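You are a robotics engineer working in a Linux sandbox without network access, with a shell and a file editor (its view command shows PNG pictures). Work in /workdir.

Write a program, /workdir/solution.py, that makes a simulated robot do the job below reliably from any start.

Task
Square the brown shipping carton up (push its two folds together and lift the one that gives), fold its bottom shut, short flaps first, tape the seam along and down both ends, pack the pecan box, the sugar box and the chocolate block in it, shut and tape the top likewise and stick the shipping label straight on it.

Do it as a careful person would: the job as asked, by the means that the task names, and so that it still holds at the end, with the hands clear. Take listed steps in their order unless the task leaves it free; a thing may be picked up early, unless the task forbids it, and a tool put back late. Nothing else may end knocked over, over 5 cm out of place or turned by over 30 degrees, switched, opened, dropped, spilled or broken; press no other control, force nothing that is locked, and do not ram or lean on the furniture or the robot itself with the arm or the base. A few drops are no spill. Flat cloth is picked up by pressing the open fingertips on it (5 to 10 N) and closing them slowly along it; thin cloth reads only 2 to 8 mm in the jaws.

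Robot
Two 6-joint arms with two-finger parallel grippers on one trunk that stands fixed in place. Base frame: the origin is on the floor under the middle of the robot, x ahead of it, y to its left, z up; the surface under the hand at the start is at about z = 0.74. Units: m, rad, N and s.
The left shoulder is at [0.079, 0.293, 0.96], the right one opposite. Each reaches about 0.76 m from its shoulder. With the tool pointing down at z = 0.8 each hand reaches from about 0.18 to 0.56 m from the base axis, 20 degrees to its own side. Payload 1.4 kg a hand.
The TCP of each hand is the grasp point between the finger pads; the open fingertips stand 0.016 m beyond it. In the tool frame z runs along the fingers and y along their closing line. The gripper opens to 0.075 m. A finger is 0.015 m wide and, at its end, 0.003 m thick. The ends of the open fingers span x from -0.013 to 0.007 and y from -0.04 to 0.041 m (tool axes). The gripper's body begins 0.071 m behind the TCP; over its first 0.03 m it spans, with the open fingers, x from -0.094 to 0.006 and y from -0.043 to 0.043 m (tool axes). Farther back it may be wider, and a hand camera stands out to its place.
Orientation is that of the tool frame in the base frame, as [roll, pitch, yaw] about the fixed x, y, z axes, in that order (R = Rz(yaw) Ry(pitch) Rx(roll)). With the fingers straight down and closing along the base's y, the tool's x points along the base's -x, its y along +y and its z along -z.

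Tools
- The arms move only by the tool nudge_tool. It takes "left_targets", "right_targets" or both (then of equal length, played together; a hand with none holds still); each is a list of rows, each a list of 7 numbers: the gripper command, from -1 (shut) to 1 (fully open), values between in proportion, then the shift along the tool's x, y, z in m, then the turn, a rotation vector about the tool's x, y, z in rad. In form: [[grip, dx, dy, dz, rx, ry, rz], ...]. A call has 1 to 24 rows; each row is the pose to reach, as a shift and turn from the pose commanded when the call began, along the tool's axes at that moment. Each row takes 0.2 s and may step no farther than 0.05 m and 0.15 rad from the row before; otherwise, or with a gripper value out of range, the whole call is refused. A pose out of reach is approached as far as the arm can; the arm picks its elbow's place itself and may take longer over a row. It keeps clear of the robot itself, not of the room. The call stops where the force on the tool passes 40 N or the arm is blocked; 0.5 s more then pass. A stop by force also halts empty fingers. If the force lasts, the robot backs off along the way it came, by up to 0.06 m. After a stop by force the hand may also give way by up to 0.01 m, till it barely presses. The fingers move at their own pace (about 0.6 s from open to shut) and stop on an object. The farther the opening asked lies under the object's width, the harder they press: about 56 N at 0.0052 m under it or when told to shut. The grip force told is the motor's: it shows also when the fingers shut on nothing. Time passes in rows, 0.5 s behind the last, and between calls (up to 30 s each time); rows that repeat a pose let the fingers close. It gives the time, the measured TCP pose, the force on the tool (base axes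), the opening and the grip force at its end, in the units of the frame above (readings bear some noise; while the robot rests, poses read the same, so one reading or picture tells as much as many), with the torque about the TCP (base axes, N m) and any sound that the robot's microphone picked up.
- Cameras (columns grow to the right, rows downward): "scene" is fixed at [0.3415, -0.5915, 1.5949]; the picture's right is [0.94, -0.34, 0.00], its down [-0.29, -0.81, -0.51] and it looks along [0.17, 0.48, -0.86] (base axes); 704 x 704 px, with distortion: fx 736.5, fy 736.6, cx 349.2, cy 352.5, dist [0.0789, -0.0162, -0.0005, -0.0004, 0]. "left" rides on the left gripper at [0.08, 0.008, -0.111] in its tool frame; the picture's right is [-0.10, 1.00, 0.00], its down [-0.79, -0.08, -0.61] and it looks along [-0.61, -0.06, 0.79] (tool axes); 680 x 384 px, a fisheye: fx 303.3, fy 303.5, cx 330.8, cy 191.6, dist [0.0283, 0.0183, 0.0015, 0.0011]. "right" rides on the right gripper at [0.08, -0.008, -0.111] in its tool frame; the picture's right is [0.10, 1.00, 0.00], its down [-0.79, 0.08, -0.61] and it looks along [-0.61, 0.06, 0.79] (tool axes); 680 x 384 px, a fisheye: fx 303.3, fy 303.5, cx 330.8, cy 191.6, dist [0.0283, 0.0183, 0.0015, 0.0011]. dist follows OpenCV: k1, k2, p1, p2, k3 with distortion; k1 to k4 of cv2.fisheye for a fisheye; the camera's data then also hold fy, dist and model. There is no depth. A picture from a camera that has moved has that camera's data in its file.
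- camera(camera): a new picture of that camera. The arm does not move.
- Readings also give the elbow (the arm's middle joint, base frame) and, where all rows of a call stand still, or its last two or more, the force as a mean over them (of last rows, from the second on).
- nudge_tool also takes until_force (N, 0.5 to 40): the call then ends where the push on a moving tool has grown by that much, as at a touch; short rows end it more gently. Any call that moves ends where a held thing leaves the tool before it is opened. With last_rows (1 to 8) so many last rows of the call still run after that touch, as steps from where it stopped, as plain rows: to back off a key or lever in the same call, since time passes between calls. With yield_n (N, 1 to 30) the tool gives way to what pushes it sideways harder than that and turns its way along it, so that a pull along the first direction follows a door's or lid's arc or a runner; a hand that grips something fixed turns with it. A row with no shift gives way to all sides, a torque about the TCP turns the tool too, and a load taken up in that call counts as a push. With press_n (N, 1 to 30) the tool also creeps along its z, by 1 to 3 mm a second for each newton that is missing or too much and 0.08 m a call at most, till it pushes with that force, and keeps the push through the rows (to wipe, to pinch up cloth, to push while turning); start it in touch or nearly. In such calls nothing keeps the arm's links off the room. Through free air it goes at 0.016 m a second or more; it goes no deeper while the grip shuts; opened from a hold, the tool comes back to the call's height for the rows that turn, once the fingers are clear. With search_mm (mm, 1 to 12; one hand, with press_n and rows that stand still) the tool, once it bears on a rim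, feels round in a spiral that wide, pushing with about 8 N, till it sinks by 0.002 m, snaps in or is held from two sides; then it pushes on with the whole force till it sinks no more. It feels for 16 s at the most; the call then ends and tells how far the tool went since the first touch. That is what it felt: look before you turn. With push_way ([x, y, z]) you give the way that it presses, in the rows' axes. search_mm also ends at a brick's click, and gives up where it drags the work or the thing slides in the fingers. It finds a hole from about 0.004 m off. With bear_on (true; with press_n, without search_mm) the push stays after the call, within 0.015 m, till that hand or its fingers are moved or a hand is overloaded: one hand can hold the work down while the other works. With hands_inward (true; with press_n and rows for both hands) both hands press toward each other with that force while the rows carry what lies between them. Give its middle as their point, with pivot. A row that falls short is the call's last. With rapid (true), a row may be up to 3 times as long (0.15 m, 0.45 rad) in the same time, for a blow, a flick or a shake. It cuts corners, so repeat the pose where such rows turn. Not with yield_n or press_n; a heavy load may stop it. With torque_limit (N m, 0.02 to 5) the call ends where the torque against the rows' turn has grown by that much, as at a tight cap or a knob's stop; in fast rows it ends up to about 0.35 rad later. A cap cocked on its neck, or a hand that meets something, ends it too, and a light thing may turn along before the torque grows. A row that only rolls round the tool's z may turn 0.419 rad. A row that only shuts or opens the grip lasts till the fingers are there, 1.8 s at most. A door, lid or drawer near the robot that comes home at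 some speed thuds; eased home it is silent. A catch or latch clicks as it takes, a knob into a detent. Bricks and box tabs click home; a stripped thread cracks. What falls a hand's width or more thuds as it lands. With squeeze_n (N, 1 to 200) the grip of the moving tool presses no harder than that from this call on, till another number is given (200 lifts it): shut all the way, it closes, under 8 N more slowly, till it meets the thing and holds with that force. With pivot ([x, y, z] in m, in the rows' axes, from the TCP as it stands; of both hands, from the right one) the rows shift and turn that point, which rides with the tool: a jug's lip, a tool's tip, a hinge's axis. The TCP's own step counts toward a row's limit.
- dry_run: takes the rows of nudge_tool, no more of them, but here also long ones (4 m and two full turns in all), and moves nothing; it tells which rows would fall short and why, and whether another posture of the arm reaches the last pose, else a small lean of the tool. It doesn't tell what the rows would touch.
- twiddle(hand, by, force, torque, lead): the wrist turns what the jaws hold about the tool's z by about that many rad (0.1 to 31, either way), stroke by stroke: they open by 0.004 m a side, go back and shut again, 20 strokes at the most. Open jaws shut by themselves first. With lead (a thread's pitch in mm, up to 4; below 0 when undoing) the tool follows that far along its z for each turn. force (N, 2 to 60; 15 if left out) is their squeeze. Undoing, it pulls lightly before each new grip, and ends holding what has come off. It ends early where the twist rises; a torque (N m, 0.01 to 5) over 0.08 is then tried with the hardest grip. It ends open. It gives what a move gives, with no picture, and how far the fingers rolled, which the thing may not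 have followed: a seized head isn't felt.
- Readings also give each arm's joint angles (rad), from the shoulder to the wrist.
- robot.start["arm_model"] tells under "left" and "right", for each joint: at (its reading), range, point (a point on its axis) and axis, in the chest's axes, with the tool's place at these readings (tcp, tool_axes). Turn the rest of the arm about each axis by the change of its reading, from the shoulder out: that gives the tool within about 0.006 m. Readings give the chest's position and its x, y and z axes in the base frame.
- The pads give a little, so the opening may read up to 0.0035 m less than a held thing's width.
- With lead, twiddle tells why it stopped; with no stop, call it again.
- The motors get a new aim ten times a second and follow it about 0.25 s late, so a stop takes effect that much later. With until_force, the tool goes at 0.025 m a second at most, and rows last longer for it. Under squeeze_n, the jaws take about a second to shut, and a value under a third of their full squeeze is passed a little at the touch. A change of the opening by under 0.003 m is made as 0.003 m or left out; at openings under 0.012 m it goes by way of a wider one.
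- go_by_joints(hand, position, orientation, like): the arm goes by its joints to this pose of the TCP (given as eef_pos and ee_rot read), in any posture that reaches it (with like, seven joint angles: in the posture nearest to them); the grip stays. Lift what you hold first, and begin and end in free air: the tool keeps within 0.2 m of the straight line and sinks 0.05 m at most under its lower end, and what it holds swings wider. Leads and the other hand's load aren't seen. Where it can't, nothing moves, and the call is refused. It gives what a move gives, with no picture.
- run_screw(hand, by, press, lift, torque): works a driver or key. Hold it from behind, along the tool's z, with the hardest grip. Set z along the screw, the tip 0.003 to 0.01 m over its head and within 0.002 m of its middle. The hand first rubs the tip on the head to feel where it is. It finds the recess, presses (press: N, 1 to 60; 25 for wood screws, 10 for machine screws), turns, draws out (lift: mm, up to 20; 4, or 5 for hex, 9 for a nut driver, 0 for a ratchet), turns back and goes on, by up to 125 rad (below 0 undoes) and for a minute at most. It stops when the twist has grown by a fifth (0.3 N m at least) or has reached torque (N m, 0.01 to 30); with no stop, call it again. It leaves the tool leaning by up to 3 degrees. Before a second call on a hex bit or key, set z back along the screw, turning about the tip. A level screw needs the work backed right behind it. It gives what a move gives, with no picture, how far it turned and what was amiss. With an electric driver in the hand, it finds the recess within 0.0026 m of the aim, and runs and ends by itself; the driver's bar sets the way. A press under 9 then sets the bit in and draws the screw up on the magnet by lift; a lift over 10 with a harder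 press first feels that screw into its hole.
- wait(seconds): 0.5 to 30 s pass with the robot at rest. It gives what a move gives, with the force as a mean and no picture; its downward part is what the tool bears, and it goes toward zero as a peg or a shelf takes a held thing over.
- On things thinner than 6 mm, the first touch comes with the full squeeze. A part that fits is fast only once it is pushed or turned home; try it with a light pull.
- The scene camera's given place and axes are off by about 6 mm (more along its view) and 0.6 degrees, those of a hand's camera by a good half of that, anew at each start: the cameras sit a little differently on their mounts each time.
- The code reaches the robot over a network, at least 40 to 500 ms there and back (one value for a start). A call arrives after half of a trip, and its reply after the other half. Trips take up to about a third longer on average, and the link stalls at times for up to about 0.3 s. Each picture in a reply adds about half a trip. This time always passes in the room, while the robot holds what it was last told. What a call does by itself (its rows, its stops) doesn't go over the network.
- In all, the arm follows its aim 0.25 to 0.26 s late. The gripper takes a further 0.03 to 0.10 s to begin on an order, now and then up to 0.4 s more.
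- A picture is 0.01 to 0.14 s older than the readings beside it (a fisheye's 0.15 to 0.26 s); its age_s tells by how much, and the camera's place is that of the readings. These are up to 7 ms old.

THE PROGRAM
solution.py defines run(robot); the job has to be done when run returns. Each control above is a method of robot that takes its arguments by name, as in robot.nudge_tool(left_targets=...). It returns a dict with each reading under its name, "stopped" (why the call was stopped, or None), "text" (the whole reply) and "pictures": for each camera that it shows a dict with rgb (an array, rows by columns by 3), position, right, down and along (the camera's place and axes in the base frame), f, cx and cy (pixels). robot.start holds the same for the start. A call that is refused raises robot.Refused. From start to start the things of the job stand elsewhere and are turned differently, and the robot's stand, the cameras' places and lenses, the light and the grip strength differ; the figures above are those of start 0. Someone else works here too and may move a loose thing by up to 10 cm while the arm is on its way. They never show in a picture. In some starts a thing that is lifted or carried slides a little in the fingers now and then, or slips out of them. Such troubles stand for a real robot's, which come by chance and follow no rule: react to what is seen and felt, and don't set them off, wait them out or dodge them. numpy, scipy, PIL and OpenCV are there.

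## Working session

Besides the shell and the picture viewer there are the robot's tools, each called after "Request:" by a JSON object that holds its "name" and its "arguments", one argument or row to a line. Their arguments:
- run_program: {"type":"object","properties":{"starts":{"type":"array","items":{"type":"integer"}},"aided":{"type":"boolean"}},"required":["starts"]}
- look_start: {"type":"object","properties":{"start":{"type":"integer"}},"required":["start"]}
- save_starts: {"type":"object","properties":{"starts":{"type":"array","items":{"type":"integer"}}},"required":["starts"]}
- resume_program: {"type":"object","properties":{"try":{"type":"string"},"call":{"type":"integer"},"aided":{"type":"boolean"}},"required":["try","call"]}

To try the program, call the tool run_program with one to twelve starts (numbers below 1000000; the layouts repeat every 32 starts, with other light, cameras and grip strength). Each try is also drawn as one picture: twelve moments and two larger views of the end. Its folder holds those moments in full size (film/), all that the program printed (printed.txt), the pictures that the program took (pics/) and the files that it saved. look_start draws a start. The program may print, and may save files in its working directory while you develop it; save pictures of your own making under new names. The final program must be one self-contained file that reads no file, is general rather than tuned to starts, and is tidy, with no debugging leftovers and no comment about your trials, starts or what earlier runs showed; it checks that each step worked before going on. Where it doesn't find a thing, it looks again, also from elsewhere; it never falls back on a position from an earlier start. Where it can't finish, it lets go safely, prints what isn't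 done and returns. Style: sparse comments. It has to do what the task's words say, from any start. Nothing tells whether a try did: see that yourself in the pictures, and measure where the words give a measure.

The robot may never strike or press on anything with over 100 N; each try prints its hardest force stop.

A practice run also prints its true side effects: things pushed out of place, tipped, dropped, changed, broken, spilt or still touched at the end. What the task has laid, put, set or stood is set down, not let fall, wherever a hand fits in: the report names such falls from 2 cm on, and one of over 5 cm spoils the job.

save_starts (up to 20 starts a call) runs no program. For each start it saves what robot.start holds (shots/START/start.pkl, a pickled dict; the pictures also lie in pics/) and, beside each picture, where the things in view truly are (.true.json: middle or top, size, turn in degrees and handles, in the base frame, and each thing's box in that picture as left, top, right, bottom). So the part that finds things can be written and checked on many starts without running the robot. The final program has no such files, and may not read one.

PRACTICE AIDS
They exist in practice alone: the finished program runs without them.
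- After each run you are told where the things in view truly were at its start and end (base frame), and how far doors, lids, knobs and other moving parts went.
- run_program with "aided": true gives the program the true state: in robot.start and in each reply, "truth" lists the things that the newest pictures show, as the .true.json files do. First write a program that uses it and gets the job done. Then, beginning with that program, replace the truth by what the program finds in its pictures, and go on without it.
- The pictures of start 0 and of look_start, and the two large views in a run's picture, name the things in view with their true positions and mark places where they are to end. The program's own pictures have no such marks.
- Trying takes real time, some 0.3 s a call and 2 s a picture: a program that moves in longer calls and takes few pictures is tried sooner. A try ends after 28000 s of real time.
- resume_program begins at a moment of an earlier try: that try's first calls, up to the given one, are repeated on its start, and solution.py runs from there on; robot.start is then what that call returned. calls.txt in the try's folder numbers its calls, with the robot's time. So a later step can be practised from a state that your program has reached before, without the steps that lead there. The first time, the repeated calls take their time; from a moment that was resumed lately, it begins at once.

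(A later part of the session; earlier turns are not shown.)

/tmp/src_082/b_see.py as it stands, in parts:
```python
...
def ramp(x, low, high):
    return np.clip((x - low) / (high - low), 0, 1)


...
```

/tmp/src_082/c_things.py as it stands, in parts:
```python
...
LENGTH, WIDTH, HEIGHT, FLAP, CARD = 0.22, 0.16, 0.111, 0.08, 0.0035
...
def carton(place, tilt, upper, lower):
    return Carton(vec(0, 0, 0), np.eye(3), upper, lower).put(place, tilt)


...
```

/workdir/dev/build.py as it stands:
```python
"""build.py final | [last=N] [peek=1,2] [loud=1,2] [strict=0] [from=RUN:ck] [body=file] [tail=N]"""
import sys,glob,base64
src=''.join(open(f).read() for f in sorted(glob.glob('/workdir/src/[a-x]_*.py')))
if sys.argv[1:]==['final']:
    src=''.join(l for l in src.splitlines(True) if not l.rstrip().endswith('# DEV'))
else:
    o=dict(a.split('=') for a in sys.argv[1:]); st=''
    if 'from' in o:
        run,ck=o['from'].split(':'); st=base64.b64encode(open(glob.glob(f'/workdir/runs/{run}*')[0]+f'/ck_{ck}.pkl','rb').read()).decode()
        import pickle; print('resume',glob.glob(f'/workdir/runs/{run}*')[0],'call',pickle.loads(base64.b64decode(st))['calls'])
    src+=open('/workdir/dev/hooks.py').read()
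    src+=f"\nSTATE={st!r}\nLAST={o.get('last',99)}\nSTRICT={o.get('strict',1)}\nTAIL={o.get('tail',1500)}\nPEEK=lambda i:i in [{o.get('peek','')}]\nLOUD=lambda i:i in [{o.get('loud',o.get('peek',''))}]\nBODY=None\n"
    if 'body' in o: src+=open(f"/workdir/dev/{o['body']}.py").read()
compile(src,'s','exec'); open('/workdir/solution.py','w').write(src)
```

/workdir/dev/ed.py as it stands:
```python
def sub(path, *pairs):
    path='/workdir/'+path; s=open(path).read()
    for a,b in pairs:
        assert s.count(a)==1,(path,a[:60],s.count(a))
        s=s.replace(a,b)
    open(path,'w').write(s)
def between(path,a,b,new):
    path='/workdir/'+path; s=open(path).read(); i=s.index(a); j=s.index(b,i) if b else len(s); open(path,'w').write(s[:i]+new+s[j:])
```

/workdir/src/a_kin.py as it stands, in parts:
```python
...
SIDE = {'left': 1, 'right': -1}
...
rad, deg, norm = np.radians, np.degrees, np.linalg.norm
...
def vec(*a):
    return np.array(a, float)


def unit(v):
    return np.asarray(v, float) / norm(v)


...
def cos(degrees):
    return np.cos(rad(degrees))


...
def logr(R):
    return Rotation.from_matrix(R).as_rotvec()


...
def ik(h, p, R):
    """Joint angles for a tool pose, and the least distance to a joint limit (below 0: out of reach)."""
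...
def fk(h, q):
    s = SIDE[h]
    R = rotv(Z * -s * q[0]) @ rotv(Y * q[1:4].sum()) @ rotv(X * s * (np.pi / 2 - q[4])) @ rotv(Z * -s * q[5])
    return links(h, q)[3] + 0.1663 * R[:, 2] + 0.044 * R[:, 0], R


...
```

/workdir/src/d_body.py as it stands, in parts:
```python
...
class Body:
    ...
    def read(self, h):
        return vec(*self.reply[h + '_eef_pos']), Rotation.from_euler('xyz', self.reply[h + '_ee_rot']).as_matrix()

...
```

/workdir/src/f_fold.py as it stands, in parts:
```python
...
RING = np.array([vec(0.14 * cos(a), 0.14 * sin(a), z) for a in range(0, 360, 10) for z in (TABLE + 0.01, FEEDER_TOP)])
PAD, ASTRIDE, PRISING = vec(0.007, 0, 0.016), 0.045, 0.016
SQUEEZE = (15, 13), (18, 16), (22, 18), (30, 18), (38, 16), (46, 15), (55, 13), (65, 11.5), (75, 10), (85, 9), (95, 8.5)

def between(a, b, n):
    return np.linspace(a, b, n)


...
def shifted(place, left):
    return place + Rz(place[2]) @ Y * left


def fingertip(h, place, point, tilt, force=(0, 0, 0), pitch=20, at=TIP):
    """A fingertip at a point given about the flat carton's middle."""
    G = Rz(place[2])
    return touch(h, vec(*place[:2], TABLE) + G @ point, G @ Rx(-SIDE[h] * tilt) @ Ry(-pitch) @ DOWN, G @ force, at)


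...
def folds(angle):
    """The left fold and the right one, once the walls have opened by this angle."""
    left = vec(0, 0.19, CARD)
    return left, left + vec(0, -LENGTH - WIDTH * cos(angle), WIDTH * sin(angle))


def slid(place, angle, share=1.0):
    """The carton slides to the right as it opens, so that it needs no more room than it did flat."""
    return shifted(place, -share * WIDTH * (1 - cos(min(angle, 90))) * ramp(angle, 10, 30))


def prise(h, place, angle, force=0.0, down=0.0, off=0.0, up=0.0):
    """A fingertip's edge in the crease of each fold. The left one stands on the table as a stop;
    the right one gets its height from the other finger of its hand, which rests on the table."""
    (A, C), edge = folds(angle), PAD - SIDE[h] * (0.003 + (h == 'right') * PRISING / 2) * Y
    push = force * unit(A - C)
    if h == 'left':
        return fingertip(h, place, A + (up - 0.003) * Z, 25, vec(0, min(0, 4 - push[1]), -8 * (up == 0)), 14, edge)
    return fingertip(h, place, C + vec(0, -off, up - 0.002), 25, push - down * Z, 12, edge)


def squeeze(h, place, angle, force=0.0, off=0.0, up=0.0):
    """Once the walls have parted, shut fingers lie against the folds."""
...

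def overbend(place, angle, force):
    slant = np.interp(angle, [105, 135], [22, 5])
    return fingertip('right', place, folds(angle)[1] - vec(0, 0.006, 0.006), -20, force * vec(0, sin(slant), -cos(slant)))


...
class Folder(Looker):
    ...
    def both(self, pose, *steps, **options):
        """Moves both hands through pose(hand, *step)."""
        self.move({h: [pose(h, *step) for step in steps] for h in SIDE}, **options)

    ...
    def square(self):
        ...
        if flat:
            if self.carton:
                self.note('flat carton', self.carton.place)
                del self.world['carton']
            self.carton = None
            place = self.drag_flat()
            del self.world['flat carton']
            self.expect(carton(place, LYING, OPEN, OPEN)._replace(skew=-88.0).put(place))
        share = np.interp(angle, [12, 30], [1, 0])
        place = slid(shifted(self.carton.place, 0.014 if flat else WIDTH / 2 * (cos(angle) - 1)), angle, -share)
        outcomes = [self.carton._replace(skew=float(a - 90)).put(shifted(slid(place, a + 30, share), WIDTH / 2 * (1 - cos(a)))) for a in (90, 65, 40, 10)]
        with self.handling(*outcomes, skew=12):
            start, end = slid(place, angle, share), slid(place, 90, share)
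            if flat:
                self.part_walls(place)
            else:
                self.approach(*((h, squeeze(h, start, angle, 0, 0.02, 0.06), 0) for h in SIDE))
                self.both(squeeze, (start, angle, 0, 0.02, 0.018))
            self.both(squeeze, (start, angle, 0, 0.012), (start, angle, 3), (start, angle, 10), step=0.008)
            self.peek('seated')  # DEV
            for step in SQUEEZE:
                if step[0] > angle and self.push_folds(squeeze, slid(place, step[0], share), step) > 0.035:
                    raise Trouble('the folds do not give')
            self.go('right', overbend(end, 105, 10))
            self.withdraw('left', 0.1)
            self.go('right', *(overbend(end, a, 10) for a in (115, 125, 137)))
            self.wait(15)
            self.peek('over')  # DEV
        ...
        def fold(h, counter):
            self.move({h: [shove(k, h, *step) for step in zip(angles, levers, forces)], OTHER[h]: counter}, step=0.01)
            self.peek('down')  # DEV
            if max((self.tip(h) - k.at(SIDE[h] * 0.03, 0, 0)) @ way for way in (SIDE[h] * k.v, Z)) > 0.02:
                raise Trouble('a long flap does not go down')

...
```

Request:
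{"name": "run_program", "arguments": {
  "starts": [0,1,9,10],
  "aided": true
}}

```text
start 0: the program ran to its end; ended at 128 s after 86 calls; force stops 0; side effects: none; picture: runs/091_start0/film.png
truly, at the start (base frame, m): brown shipping carton middle [0.506, -0.044, 0.742], turned -66.0 degrees; pecan box middle [0.476, 0.215, 0.762], turned -82.0 degrees; brown shipping carton inside top [0.461, -0.064, 0.823], turned -66.0 degrees; sugar box middle [0.34, -0.37, 0.762], turned -104.0 degrees; chocolate block middle [0.361, 0.226, 0.753], turned -29.0 degrees; shipping label middle [0.593, 0.241, 0.815], turned -57.0 degrees; brown shipping carton left bottom flap middle [0.41, -0.054, 0.748], turned to 0.0 degrees (shut 90.0, open 0.0); brown shipping carton front bottom flap middle [0.418, -0.083, 0.742], turned to 0.0 degrees (shut 90.0, open 0.0); brown shipping carton back bottom flap middle [0.483, -0.229, 0.751], turned to 0.0 degrees (shut 90.0, open 0.0); brown shipping carton left wall middle [0.494, -0.016, 0.748], turned to 2.0 degrees (shut 90.0, open 0.0); brown shipping carton right bottom flap middle [0.499, -0.255, 0.745], turned to -0.0 degrees (shut 90.0, open 0.0); label feeder middle [0.615, 0.255, 0.777], turned -57.0 degrees; brown shipping carton back wall middle [0.571, -0.19, 0.751], turned to 178.0 degrees (shut 90.0, open 0.0); brown shipping carton left top flap middle [0.579, 0.021, 0.748], turned to 0.0 degrees (shut 90.0, open 0.0); brown shipping carton right wall middle [0.584, -0.217, 0.745], turned to 2.0 degrees (shut 90.0, open 0.0); brown shipping carton front top flap middle [0.594, -0.004, 0.742], turned to 0.0 degrees (shut 90.0, open 0.0)
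truly, at the end (base frame, m): brown shipping carton middle [0.414, 0.0, 0.742], turned -77.0 degrees; pecan box middle [0.476, 0.215, 0.762], turned -82.0 degrees; brown shipping carton inside top [0.366, -0.011, 0.823], turned -77.0 degrees; sugar box middle [0.34, -0.37, 0.762], turned -104.0 degrees; chocolate block middle [0.361, 0.226, 0.753], turned -29.0 degrees; shipping label middle [0.593, 0.241, 0.815], turned -57.0 degrees; brown shipping carton left wall middle [0.407, 0.03, 0.755], turned to 6.5 degrees (shut 90.0, open 0.0); brown shipping carton right wall middle [0.458, -0.184, 0.751], turned to 6.5 degrees (shut 90.0, open 0.0); brown shipping carton left bottom flap middle [0.317, 0.009, 0.755], turned to 0.0 degrees (shut 90.0, open 0.0); brown shipping carton back wall middle [0.451, -0.154, 0.764], turned to 173.5 degrees (shut 90.0, open 0.0); brown shipping carton right bottom flap middle [0.368, -0.205, 0.751], turned to -0.0 degrees (shut 90.0, open 0.0); brown shipping carton left top flap middle [0.497, 0.052, 0.755], turned to 0.0 degrees (shut 90.0, open 0.0); brown shipping carton front bottom flap middle [0.321, -0.022, 0.742], turned to 0.2 degrees (shut 90.0, open 0.0); brown shipping carton right top flap middle [0.548, -0.163, 0.751], turned to -0.0 degrees (shut 90.0, open 0.0); brown shipping carton back bottom flap middle [0.357, -0.176, 0.764], turned to 0.0 degrees (shut 90.0, open 0.0); brown shipping carton back top flap middle [0.545, -0.132, 0.764], turned to 0.0 degrees (shut 90.0, open 0.0)
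truly, parts that move: brown shipping carton left bottom flap turns from 90 (shut) to 0 (open) degrees: 0 at the start, 0 to 0 on the way, 0 at the end; brown shipping carton front bottom flap turns from 90 (shut) to 0 (open) degrees: 0 at the start, 0 to 0.2 on the way, 0.2 at the end; brown shipping carton back bottom flap turns from 90 (shut) to 0 (open) degrees: 0 at the start, 0 to 0 on the way, 0 at the end; brown shipping carton left wall turns from 90 (shut) to 0 (open) degrees: 2 at the start, 2 to 35.2 on the way, 6.5 at the end; brown shipping carton right bottom flap turns from 90 (shut) to 0 (open) degrees: -0 at the start, -0 to -0 on the way, -0 at the end; brown shipping carton back wall turns from 90 (shut) to 0 (open) degrees: 178 at the start, 144.8 to 178 on the way, 173.5 at the end; brown shipping carton left top flap turns from 90 (shut) to 0 (open) degrees: 0 at the start, 0 to 0 on the way, 0 at the end; brown shipping carton right wall turns from 90 (shut) to 0 (open) degrees: 2 at the start, 2 to 35.2 on the way, 6.5 at the end
                                                                                                                                                                                                                                                                                                                                                                                                                                                                                                                                                                                                                                                                                                                                                                                                                                                                                                                                                                                                                                                                                                                                                                                                                                                                                                                                                                                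                                                                                                                                                                                                                                                                                                                                                                                                                                                                                                                                                                                                                                                                                                                                                                                                                                                                                                                                                                                                                                       
[0]
[1]
FAIL handling: stopped in row 2 (left hand): the arm was blocked (hand on something outside); the commanded pose is now the measured one
calls 86 time 127 real 249

start 1: the program ran to its end; ended at 142 s after 86 calls; force stops 0; side effects: none; picture: runs/091_start1/film.png
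truly, at the start (base frame, m): pecan box middle [0.453, 0.21, 0.762], turned -87.0 degrees; brown shipping carton inside top [0.425, 0.0, 0.823], turned -90.0 degrees; sugar box middle [0.365, -0.35, 0.762], turned -92.0 degrees; chocolate block middle [0.348, 0.23, 0.753], turned 180.0 degrees; shipping label middle [0.568, 0.21, 0.815], turned -90.0 degrees; brown shipping carton back bottom flap middle [0.379, -0.16, 0.751], turned to 0.0 degrees (shut 90.0, open 0.0); brown shipping carton front bottom flap middle [0.379, 0.0, 0.742], turned to 0.0 degrees (shut 90.0, open 0.0); brown shipping carton right bottom flap middle [0.383, -0.19, 0.745], turned to -0.0 degrees (shut 90.0, open 0.0); brown shipping carton left bottom flap middle [0.383, 0.03, 0.748], turned to 0.0 degrees (shut 90.0, open 0.0); brown shipping carton back wall middle [0.475, -0.16, 0.751], turned to 178.0 degrees (shut 90.0, open 0.0); brown shipping carton right wall middle [0.475, -0.19, 0.745], turned to 2.0 degrees (shut 90.0, open 0.0); brown shipping carton left wall middle [0.475, 0.03, 0.748], turned to 2.0 degrees (shut 90.0, open 0.0); brown shipping carton back top flap middle [0.571, -0.16, 0.751], turned to 0.0 degrees (shut 90.0, open 0.0); brown shipping carton front top flap middle [0.571, 0.0, 0.742], turned to 0.0 degrees (shut 90.0, open 0.0); brown shipping carton right top flap middle [0.567, -0.19, 0.745], turned to -0.0 degrees (shut 90.0, open 0.0); brown shipping carton left top flap middle [0.567, 0.03, 0.748], turned to 0.0 degrees (shut 90.0, open 0.0)
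truly, at the end (base frame, m): brown shipping carton middle [0.393, 0.021, 0.742], turned -80.0 degrees; pecan box middle [0.453, 0.222, 0.762], turned -83.0 degrees; brown shipping carton inside top [0.344, 0.012, 0.823], turned -80.0 degrees; sugar box middle [0.365, -0.35, 0.762], turned -92.0 degrees; chocolate block middle [0.348, 0.23, 0.753], turned 180.0 degrees; shipping label middle [0.568, 0.21, 0.815], turned -90.0 degrees; brown shipping carton left wall middle [0.388, 0.052, 0.756], turned to 7.5 degrees (shut 90.0, open 0.0); brown shipping carton right wall middle [0.427, -0.166, 0.752], turned to 7.5 degrees (shut 90.0, open 0.0); brown shipping carton left bottom flap middle [0.297, 0.035, 0.756], turned to 0.0 degrees (shut 90.0, open 0.0); brown shipping carton back wall middle [0.421, -0.135, 0.767], turned to 172.5 degrees (shut 90.0, open 0.0); brown shipping carton front bottom flap middle [0.298, 0.004, 0.742], turned to 0.1 degrees (shut 90.0, open 0.0); brown shipping carton right top flap middle [0.518, -0.149, 0.752], turned to -0.0 degrees (shut 90.0, open 0.0); brown shipping carton left top flap middle [0.479, 0.068, 0.756], turned to 0.1 degrees (shut 90.0, open 0.0); brown shipping carton right bottom flap middle [0.336, -0.182, 0.752], turned to 0.0 degrees (shut 90.0, open 0.0); brown shipping carton back top flap middle [0.516, -0.118, 0.767], turned to 0.0 degrees (shut 90.0, open 0.0); brown shipping carton back bottom flap middle [0.326, -0.152, 0.767], turned to 0.0 degrees (shut 90.0, open 0.0)
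truly, parts that move: brown shipping carton back bottom flap turns from 90 (shut) to 0 (open) degrees: 0 at the start, 0 to 0 on the way, 0 at the end; brown shipping carton front bottom flap turns from 90 (shut) to 0 (open) degrees: 0 at the start, 0 to 0.1 on the way, 0.1 at the end; brown shipping carton right bottom flap turns from 90 (shut) to 0 (open) degrees: -0 at the start, -0 to -0 on the way, 0 at the end; brown shipping carton left bottom flap turns from 90 (shut) to 0 (open) degrees: 0 at the start, 0 to 0 on the way, 0 at the end; brown shipping carton back wall turns from 90 (shut) to 0 (open) degrees: 178 at the start, 142.9 to 178 on the way, 172.5 at the end; brown shipping carton right wall turns from 90 (shut) to 0 (open) degrees: 2 at the start, 2 to 37.1 on the way, 7.5 at the end; brown shipping carton left wall turns from 90 (shut) to 0 (open) degrees: 2 at the start, 2 to 37.1 on the way, 7.5 at the end; brown shipping carton back top flap turns from 90 (shut) to 0 (open) degrees: 0 at the start, 0 to 0 on the way, 0 at the end
                                                                                                                                                                                                                                                                                                                                                                                                                                                                                                                                                                                                                                                                                                                                                                                                                                                                                                                                                                                                                                                                                                                                                                                                                                                                                                                                                                                 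                                                                                                                                                                                                                                                                                                                                                                                                                                                                                                                                                                                                                                                                                                                                                                                                                                                                                                                                                                                                                                      
[0]
[1]
FAIL handling: stopped in row 2 (left hand): the arm was blocked (hand on something outside); the commanded pose is now the measured one
calls 86 time 142 real 270

start 9: the program ran to its end; ended at 151 s after 84 calls; force stops 0; side effects: none; picture: runs/091_start9/film.png
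truly, at the start (base frame, m): brown shipping carton middle [0.425, 0.0, 0.742], turned -90.0 degrees; pecan box middle [0.367, 0.239, 0.762], turned -77.0 degrees; brown shipping carton inside top [0.375, 0.0, 0.823], turned -90.0 degrees; sugar box middle [0.315, -0.35, 0.762], turned -92.0 degrees; chocolate block middle [0.267, 0.226, 0.753], turned 104.0 degrees; shipping label middle [0.518, 0.21, 0.815], turned -90.0 degrees; brown shipping carton front bottom flap middle [0.329, 0.0, 0.742], turned to 0.0 degrees (shut 90.0, open 0.0); brown shipping carton left bottom flap middle [0.333, 0.03, 0.748], turned to 0.0 degrees (shut 90.0, open 0.0); brown shipping carton back bottom flap middle [0.329, -0.16, 0.751], turned to 0.0 degrees (shut 90.0, open 0.0); brown shipping carton left wall middle [0.425, 0.03, 0.748], turned to 2.0 degrees (shut 90.0, open 0.0); brown shipping carton back wall middle [0.425, -0.16, 0.751], turned to 178.0 degrees (shut 90.0, open 0.0); brown shipping carton left top flap middle [0.517, 0.03, 0.748], turned to 0.0 degrees (shut 90.0, open 0.0); brown shipping carton front top flap middle [0.521, 0.0, 0.742], turned to 0.0 degrees (shut 90.0, open 0.0); brown shipping carton back top flap middle [0.521, -0.16, 0.751], turned to 0.0 degrees (shut 90.0, open 0.0); label feeder middle [0.544, 0.21, 0.777], turned -90.0 degrees
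truly, at the end (base frame, m): brown shipping carton middle [0.395, 0.01, 0.742], turned -75.0 degrees; pecan box middle [0.367, 0.239, 0.762], turned -77.0 degrees; brown shipping carton inside top [0.347, -0.003, 0.823], turned -75.0 degrees; sugar box middle [0.315, -0.35, 0.762], turned -92.0 degrees; chocolate block middle [0.267, 0.226, 0.753], turned 104.0 degrees; shipping label middle [0.518, 0.21, 0.815], turned -90.0 degrees; brown shipping carton left wall middle [0.387, 0.04, 0.758], turned to 9.0 degrees (shut 90.0, open 0.0); brown shipping carton right wall middle [0.443, -0.173, 0.754], turned to 9.0 degrees (shut 90.0, open 0.0); brown shipping carton back wall middle [0.435, -0.143, 0.771], turned to 171.0 degrees (shut 90.0, open 0.0); brown shipping carton left bottom flap middle [0.297, 0.016, 0.758], turned to 0.0 degrees (shut 90.0, open 0.0); brown shipping carton right top flap middle [0.533, -0.149, 0.754], turned to -0.0 degrees (shut 90.0, open 0.0); brown shipping carton left top flap middle [0.476, 0.064, 0.758], turned to 0.6 degrees (shut 90.0, open 0.0); brown shipping carton right bottom flap middle [0.354, -0.197, 0.754], turned to -0.0 degrees (shut 90.0, open 0.0); brown shipping carton back top flap middle [0.528, -0.118, 0.771], turned to 0.0 degrees (shut 90.0, open 0.0); brown shipping carton front bottom flap middle [0.301, -0.015, 0.742], turned to 0.2 degrees (shut 90.0, open 0.0); brown shipping carton front top flap middle [0.488, 0.035, 0.742], turned to 0.0 degrees (shut 90.0, open 0.0)
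truly, parts that move: brown shipping carton front bottom flap turns from 90 (shut) to 0 (open) degrees: 0 at the start, 0 to 0.2 on the way, 0.2 at the end; brown shipping carton left bottom flap turns from 90 (shut) to 0 (open) degrees: 0 at the start, 0 to 0 on the way, 0 at the end; brown shipping carton back bottom flap turns from 90 (shut) to 0 (open) degrees: 0 at the start, 0 to 0 on the way, 0 at the end; brown shipping carton left wall turns from 90 (shut) to 0 (open) degrees: 2 at the start, 2 to 35.7 on the way, 9 at the end; brown shipping carton back wall turns from 90 (shut) to 0 (open) degrees: 178 at the start, 144.4 to 178 on the way, 171 at the end; brown shipping carton left top flap turns from 90 (shut) to 0 (open) degrees: 0 at the start, 0 to 1.4 on the way, 0.6 at the end; brown shipping carton front top flap turns from 90 (shut) to 0 (open) degrees: 0 at the start, 0 to 0.1 on the way, 0 at the end; brown shipping carton back top flap turns from 90 (shut) to 0 (open) degrees: 0 at the start, 0 to 0 on the way, 0 at the end
                                                                                                                                                                                                                                                                                                                                                                                                                                                                                                                                                                                                                                                                                                                                                                                                                                                                                                                                                                                                                                                                                                                                                                                                                                                                                                                                                                                       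                                                                                                                                                                                                                                                                                                                                                                                                                                                                                                                                                                                                                                                                                                                                                                                                                                                                                                                                                                                                                                
[0]
[1]
FAIL handling: stopped in row 2 (left hand): the arm was blocked (hand on something outside); the commanded pose is now the measured one
calls 84 time 150 real 281

start 10: the program ran to its end; ended at 121 s after 84 calls; force stops 0; side effects: none; picture: runs/091_start10/film.png
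truly, at the start (base frame, m): brown shipping carton middle [0.402, 0.057, 0.742], turned -82.0 degrees; pecan box middle [0.449, 0.386, 0.762], turned -100.0 degrees; brown shipping carton inside top [0.353, 0.049, 0.823], turned -82.0 degrees; sugar box middle [0.401, -0.325, 0.762], turned -86.0 degrees; chocolate block middle [0.408, 0.248, 0.753], turned 94.0 degrees; shipping label middle [0.607, 0.24, 0.815], turned -110.0 degrees; brown shipping carton back bottom flap middle [0.33, -0.116, 0.751], turned to 0.0 degrees (shut 90.0, open 0.0); brown shipping carton front bottom flap middle [0.306, 0.043, 0.742], turned to 0.0 degrees (shut 90.0, open 0.0); brown shipping carton left bottom flap middle [0.306, 0.073, 0.748], turned to 0.0 degrees (shut 90.0, open 0.0); brown shipping carton right bottom flap middle [0.338, -0.145, 0.745], turned to -0.0 degrees (shut 90.0, open 0.0); brown shipping carton back wall middle [0.425, -0.102, 0.751], turned to 178.0 degrees (shut 90.0, open 0.0); brown shipping carton left wall middle [0.397, 0.086, 0.748], turned to 2.0 degrees (shut 90.0, open 0.0); brown shipping carton right wall middle [0.429, -0.132, 0.745], turned to 2.0 degrees (shut 90.0, open 0.0); brown shipping carton left top flap middle [0.489, 0.1, 0.748], turned to 0.0 degrees (shut 90.0, open 0.0); brown shipping carton back top flap middle [0.52, -0.088, 0.751], turned to 0.0 degrees (shut 90.0, open 0.0); brown shipping carton front top flap middle [0.497, 0.071, 0.742], turned to 0.0 degrees (shut 90.0, open 0.0)
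truly, at the end (base frame, m): brown shipping carton middle [0.418, 0.051, 0.742], turned -85.0 degrees; pecan box middle [0.449, 0.386, 0.762], turned -100.0 degrees; brown shipping carton inside top [0.368, 0.047, 0.823], turned -85.0 degrees; sugar box middle [0.401, -0.325, 0.762], turned -86.0 degrees; chocolate block middle [0.408, 0.248, 0.753], turned 94.0 degrees; shipping label middle [0.607, 0.24, 0.815], turned -110.0 degrees; brown shipping carton left wall middle [0.415, 0.083, 0.759], turned to 9.7 degrees (shut 90.0, open 0.0); brown shipping carton right wall middle [0.435, -0.137, 0.755], turned to 9.7 degrees (shut 90.0, open 0.0); brown shipping carton back wall middle [0.432, -0.106, 0.772], turned to 170.3 degrees (shut 90.0, open 0.0); brown shipping carton left bottom flap middle [0.323, 0.074, 0.759], turned to 0.0 degrees (shut 90.0, open 0.0); brown shipping carton right bottom flap middle [0.343, -0.146, 0.755], turned to -0.0 degrees (shut 90.0, open 0.0); brown shipping carton right top flap middle [0.527, -0.128, 0.755], turned to -0.0 degrees (shut 90.0, open 0.0); brown shipping carton left top flap middle [0.507, 0.091, 0.759], turned to 0.0 degrees (shut 90.0, open 0.0); brown shipping carton back bottom flap middle [0.336, -0.115, 0.772], turned to 0.0 degrees (shut 90.0, open 0.0); brown shipping carton front bottom flap middle [0.322, 0.042, 0.742], turned to 0.1 degrees (shut 90.0, open 0.0); brown shipping carton back top flap middle [0.528, -0.097, 0.772], turned to 0.0 degrees (shut 90.0, open 0.0)
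truly, parts that move: brown shipping carton back bottom flap turns from 90 (shut) to 0 (open) degrees: 0 at the start, 0 to 0 on the way, 0 at the end; brown shipping carton front bottom flap turns from 90 (shut) to 0 (open) degrees: 0 at the start, 0 to 0.1 on the way, 0.1 at the end; brown shipping carton left bottom flap turns from 90 (shut) to 0 (open) degrees: 0 at the start, 0 to 0 on the way, 0 at the end; brown shipping carton right bottom flap turns from 90 (shut) to 0 (open) degrees: -0 at the start, -0 to -0 on the way, -0 at the end; brown shipping carton back wall turns from 90 (shut) to 0 (open) degrees: 178 at the start, 142.2 to 178 on the way, 170.3 at the end; brown shipping carton left wall turns from 90 (shut) to 0 (open) degrees: 2 at the start, 2 to 37.8 on the way, 9.7 at the end; brown shipping carton right wall turns from 90 (shut) to 0 (open) degrees: 2 at the start, 2 to 37.8 on the way, 9.7 at the end; brown shipping carton left top flap turns from 90 (shut) to 0 (open) degrees: 0 at the start, 0 to 0 on the way, 0 at the end
                                                                                                                                                                                                                                                                                                                                                                                                                                                                                                                                                                                                                                                                                                                                                                                                                                                                                                                                                                                                                                                                                                                                                                                                                                                                                                                                                                                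                                                                                                                                                                                                                                                                                                                                                                                                                                                                                                                                                                                                                                                                                                                                                                                                                                                                                                                                                                                                                                                                   
[0]
[1]
FAIL handling: stopped in row 2 (left hand): the arm was blocked; the commanded pose is now the measured one
calls 84 time 120 real 248
```

```bash
cd /workdir && for s in 0 1 9 10; do echo == $s; grep -A1 -E "push \(|seated" runs/091_start$s/printed.txt | cut -c1-150 | sed -n 5,22p; done
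```

```text
== 0
#74 push (33, 18) spare 0 lag [54, 60] c(420 -39 790) y10 th35  
#74     l(386 122 739) F[  5 -15 -12] r(465 -222 830) F[-3 13 -4]
#78 seated c(425 -60 758) y11 th9  
#78     l(390 115 740) F[ 3 -9 -3] r(468 -251 764) F[-2  8 -1]
#80 push (15, 13) spare -5 lag [85, 63] c(425 -59 759) y11 th11  
#80     l(391 113 740) F[  4 -12  -3] r(467 -249 769) F[-3 11  1]
#82 push (18, 16) spare -6 lag [107, 78] c(425 -59 764) y11 th14  
#82     l(391 112 740) F[  4 -15  -4] r(466 -247 778) F[-4 14 -1]
#84 push (22, 18) spare -6 lag [126, 86] c(426 -59 770) y11 th18  
#84     l(391 110 740) F[  5 -17  -3] r(466 -245 789) F[-4 15 -2]
== 1
#74 push (33, 18) spare -1 lag [49, 50] c(394 -18 792) y6 th37  
#74     l(348 151 739) F[  5 -16 -13] r(411 -194 833) F[-2 12 -5]
#78 seated c(400 -39 759) y7 th10  
#78     l(351 144 740) F[ 2 -9 -4] r(416 -224 765) F[-2  8 -1]
#80 push (15, 13) spare -4 lag [81, 56] c(400 -39 761) y8 th12  
#80     l(351 143 740) F[  3 -12  -3] r(416 -222 771) F[-3 10  0]
#82 push (18, 16) spare -5 lag [102, 69] c(400 -38 766) y8 th15  
#82     l(351 142 740) F[  4 -15  -4] r(417 -219 780) F[-3 13 -1]
#84 push (22, 18) spare -7 lag [120, 74] c(399 -37 772) y8 th20  
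#84     l(351 141 741) F[  4 -17  -4] r(417 -215 793) F[-3 14 -2]
== 9
#72     l(364 121 743) F[  9 -21 -16] r(456 -245 754) F[-2 19  0]
#74 push (33, 18) spare -1 lag [57, 64] c(402 -48 791) y12 th35  
#74     l(364 122 742) F[  8 -16 -15] r(453 -220 827) F[-1 15 -5]
#78 seated c(413 -64 760) y14 th11  
#78     l(368 117 744) F[  5 -10  -7] r(482 -240 763) F[-2  9 -1]
#80 push (15, 13) spare -5 lag [94, 67] c(413 -63 762) y14 th13  
#80     l(369 116 744) F[  6 -13  -7] r(480 -238 768) F[-4 11  0]
#82 push (18, 16) spare -6 lag [118, 82] c(413 -62 767) y14 th16  
#82     l(369 115 744) F[  7 -15  -7] r(480 -235 778) F[-5 14 -2]
== 10
#72     l(379 174 738) F[  3 -17  -9] r(445 -194 766) F[-3 18 -2]
#74 push (33, 18) spare -3 lag [45, 52] c(422 -4 793) y5 th37  
#74     l(379 175 737) F[  3 -13  -9] r(444 -166 833) F[-2 13 -5]
#78 seated c(425 -25 758) y5 th9  
#78     l(382 171 739) F[ 1 -8 -2] r(444 -197 764) F[-1  9  0]
#80 push (15, 13) spare -5 lag [72, 59] c(425 -25 759) y5 th11  
#80     l(384 170 739) F[  2 -11  -1] r(443 -196 768) F[-2 11  1]
#82 push (18, 16) spare -7 lag [91, 71] c(425 -24 765) y5 th15  
#82     l(386 168 741) F[  2 -14  -2] r(442 -193 779) F[-2 14 -1]
```

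```bash
cd /workdir && cat > /tmp/t1.py <<'EOF'
exec(open('/workdir/dev/lib.py').read())
cases={'0 (blocked at 30 / 090:22,19)':vec(.437,-.085,12),'1':vec(.405,-.052,8),'9':vec(.42,-.06,14),'10':vec(.425,-.035,6),'2 ok':vec(.358,.020,9),'3 ok':vec(.41,-.015,9),'8 ok':vec(.425,.02,10),'11 ok':vec(.46,.0,1)}
for n,p in cases.items():
    pl=shifted(p,0.014); print(n)
    for a,f in ((18,16),(22,18),(22,19),(30,18)):
        q=ik('left',*squeeze('left',slid(pl,a),a,f))[0]; P=squeeze('left',pl,18,0); q0=ik('left',*P)[0]
        C=fk('left',q)
        print('  ',a,f,(q-q0).round(2),round(norm(C[0]-P[0])*1e3),round(norm(logr(C[1]@P[1].T)),2), ik('left',*C)[1].round(2))
EOF
python3 /tmp/t1.py; grep -h "saw k" runs/091_start*/printed.txt runs/090_start{2,3,8,11}/printed.txt | grep "sk-8[5-9]"
```

```text
0 (blocked at 30 / 090:22,19)
   18 16 [ 0.06 -0.01 -0.06 -0.24 -0.22  0.07] 114 0.41 0.99
   22 18 [ 0.08 -0.02 -0.08 -0.28 -0.25  0.09] 134 0.47 1.01
   22 19 [ 0.08 -0.02 -0.08 -0.29 -0.26  0.1 ] 142 0.5 1.01
   30 18 [ 0.1  -0.02 -0.11 -0.29 -0.26  0.12] 160 0.53 1.04
1
   18 16 [ 0.07 -0.01 -0.05 -0.19 -0.24  0.08] 100 0.37 0.83
   22 18 [ 0.08 -0.02 -0.06 -0.22 -0.27  0.09] 118 0.43 0.84
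   22 19 [ 0.08 -0.02 -0.07 -0.24 -0.29  0.1 ] 125 0.45 0.85
   30 18 [ 0.11 -0.02 -0.09 -0.24 -0.28  0.13] 144 0.49 0.88
9
   18 16 [ 0.06 -0.02 -0.06 -0.24 -0.22  0.08] 113 0.41 0.84
   22 18 [ 0.07 -0.02 -0.08 -0.28 -0.25  0.09] 134 0.47 0.86
   22 19 [ 0.08 -0.02 -0.08 -0.3  -0.26  0.1 ] 141 0.5 0.86
   30 18 [ 0.1  -0.02 -0.12 -0.29 -0.25  0.12] 159 0.53 0.89
10
   18 16 [ 0.07 -0.01 -0.04 -0.15 -0.26  0.08] 92 0.35 0.91
   22 18 [ 0.09 -0.01 -0.05 -0.18 -0.29  0.09] 109 0.4 0.92
   22 19 [ 0.09 -0.01 -0.05 -0.19 -0.31  0.1 ] 115 0.42 0.92
   30 18 [ 0.12 -0.02 -0.08 -0.19 -0.3   0.13] 135 0.45 0.95
2 ok
   18 16 [ 0.06 -0.01 -0.04 -0.14 -0.26  0.08] 81 0.33 0.51
   22 18 [ 0.08 -0.01 -0.05 -0.16 -0.29  0.1 ] 97 0.39 0.52
   22 19 [ 0.08 -0.01 -0.05 -0.17 -0.31  0.1 ] 102 0.41 0.52
   30 18 [ 0.12 -0.03 -0.07 -0.18 -0.3   0.15] 122 0.44 0.55
3 ok
   18 16 [ 0.07 -0.01 -0.04 -0.16 -0.25  0.08] 91 0.35 0.77
   22 18 [ 0.08 -0.01 -0.05 -0.19 -0.29  0.1 ] 109 0.41 0.78
   22 19 [ 0.09 -0.01 -0.06 -0.2  -0.3   0.1 ] 115 0.43 0.79
   30 18 [ 0.11 -0.02 -0.08 -0.2  -0.3   0.14] 134 0.46 0.81
8 ok
   18 16 [ 0.07 -0.   -0.03 -0.13 -0.26  0.08] 84 0.33 0.77
   22 18 [ 0.09 -0.01 -0.04 -0.15 -0.3   0.1 ] 101 0.38 0.78
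   22 19 [ 0.09 -0.01 -0.04 -0.16 -0.31  0.1 ] 106 0.41 0.79
   30 18 [ 0.12 -0.02 -0.07 -0.17 -0.31  0.14] 125 0.44 0.81
11 ok
   18 16 [ 0.09  0.   -0.01 -0.07 -0.27  0.08] 85 0.32 1.1
   22 18 [ 0.1  -0.   -0.02 -0.08 -0.31  0.09] 101 0.36 1.11
   22 19 [ 0.11 -0.   -0.02 -0.09 -0.33  0.1 ] 106 0.38 1.11
   30 18 [ 0.13 -0.02 -0.04 -0.1  -0.33  0.13] 123 0.41 1.13
#65 saw k (436 -84 12) sk-87 [ 2  0 -1  0] 0.86 3.0 | c(428 -76 747) y12 th2 
#65 saw k (389 -60 10) sk-87 [0 0 0 0] 0.89 2.6 | c(398 -59 747) y10 th2 
#65 saw k (419 -32 9) sk-87 [0 1 0 0] 0.96 2.4 | c(425 -45 747) y7 th2 
#65 saw k (439 -77 19) sk-88 [-2  0  2  0] 0.93 3.1 | c(428 -79 747) y18 th2 
#78 saw k (358 20 9) sk-88 [ 1  0 -1  1] 0.83 3.9 | c(365 23 747) y9 th2 
#65 saw k (411 -20 12) sk-88 [ 1  0 -2  1] 0.90 2.7 | c(409 -18 747) y11 th2 
#78 saw k (428 21 13) sk-87 [ 1  0 -2  0] 0.88 2.8 | c(429 19 747) y12 th2 
#65 saw k (449 3 3) sk-87 [ 0  1  0 -1] 0.98 2.5 | c(458 -10 747) y1 th2 
```

```bash
cd /workdir && cat > /tmp/e1.py <<'EOF'
import sys; sys.path.insert(0,'/workdir/dev')
from ed import *
p='src/f_fold.py'
sub(p,
("SQUEEZE = (15, 13), (18, 16), (22, 18), (30, 18), (38, 16), (46, 15), (55, 13), (65, 11.5), (75, 10), (85, 9), (95, 8.5)",
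 "SQUEEZE = (17, 15), (22, 18), (30, 18), (38, 16), (45, 14), (48, 13), (55, 13), (65, 11.5), (75, 10), (85, 9), (95, 8.5)"),
("PAD, ASTRIDE, PRISING = vec(0.007, 0, 0.016), 0.045, 0.016","PAD, ASTRIDE, PRISING, SLIDING = vec(0.007, 0, 0.016), 0.045, 0.016, 47"),
("shifted(place, -share * WIDTH * (1 - cos(min(angle, 90))) * ramp(angle, 10, 30))","shifted(place, -share * WIDTH * (1 - cos(np.clip(angle, SLIDING, 90)) / cos(SLIDING)))"))
between(p,"def prise(","def overbend(",'''def prop(place, angle, force, up):
    """The edge of the left fingertips in the crease of their fold. At first they stand on the table as a stop."""
    A, C = folds(angle)
    push = force * unit(C - A)
    height, load = (-0.003, vec(0, min(0, 4 + push[1]), -8 * (up == 0))) if angle < SLIDING else (0.004, push * (0, 1, 0.7))
    return fingertip('left', place, A + (height + up) * Z, np.interp(angle, [55, 105], [25, 57]), load,
                     np.interp(angle, [55, 90], [14, 20]), PAD - 0.003 * Y)


def prise(h, place, angle, force=0.0, down=0.0, off=0.0, up=0.0):
    """One right fingertip in the crease of its fold; it gets its height from the other, which rests on the table."""
    A, C = folds(angle)
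    return prop(place, angle, force, up) if h == 'left' else fingertip(
        h, place, C + vec(0, -off, up - 0.002), 25, force * unit(A - C) - down * Z, 12, PAD + (0.003 + PRISING / 2) * Y)


def squeeze(h, place, angle, force=0.0, off=0.0, up=0.0):
    """Once the walls have parted, the shut right fingers lie against their fold."""
    A, C = folds(angle)
    return prop(place, angle, force, up) if h == 'left' else fingertip(
        h, place, C + vec(0, -0.004 * ramp(angle, 20, 90) - off, up - 0.012), np.interp(angle, [20, 90], [7, -15]), force * unit(A - C))


''')
sub(p,("""        share = np.interp(angle, [12, 30], [1, 0])
        place = slid(shifted(self.carton.place, 0.014 if flat else WIDTH / 2 * (cos(angle) - 1)), angle, -share)
""","""        place, share = shifted(self.carton.place, 0.014 + WIDTH / 2 * (cos(90 + self.carton.skew) - 1)), np.interp(angle, [15, 35], [1, 0])
        end = slid(place, 90, share)
"""),
("""            start, end = slid(place, angle, share), slid(place, 90, share)
""",""),
("""squeeze(h, start, angle, 0, 0.02, 0.06), 0) for h in SIDE))
                self.both(squeeze, (start, angle, 0, 0.02, 0.018))
            self.both(squeeze, (start, angle, 0, 0.012), (start, angle, 3), (start, angle, 10), step=0.008)
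""","""squeeze(h, place, angle, 0, 0.03, 0.06), 0) for h in SIDE))
                self.both(squeeze, (place, angle, 0, 0.03, 0.018), (place, angle, 0, 0.03), step=0.008)
            self.both(squeeze, (place, angle, 0, 0.012), (place, angle, 3), (place, angle, 10), step=0.008)
"""))
EOF
python3 /tmp/e1.py && python3 dev/sim.py 0 1 9 10 last=2 | tail -5 && python3 dev/build.py last=2 peek=1 loud=99 strict=1 tail=300
```

```text
0 calls 53 rows 355 pics 21 10s 
1 calls 53 rows 339 pics 21 5s 
9 calls 53 rows 343 pics 21 10s [1]drag_flat l trunk -18; [1]part_walls l pecan box -2; [1]push_folds l pecan box -2; [1]square l pecan box -2; [1]square l trunk -17; [2]lug l trunk -20
10 calls 53 rows 333 pics 21 4s 
```

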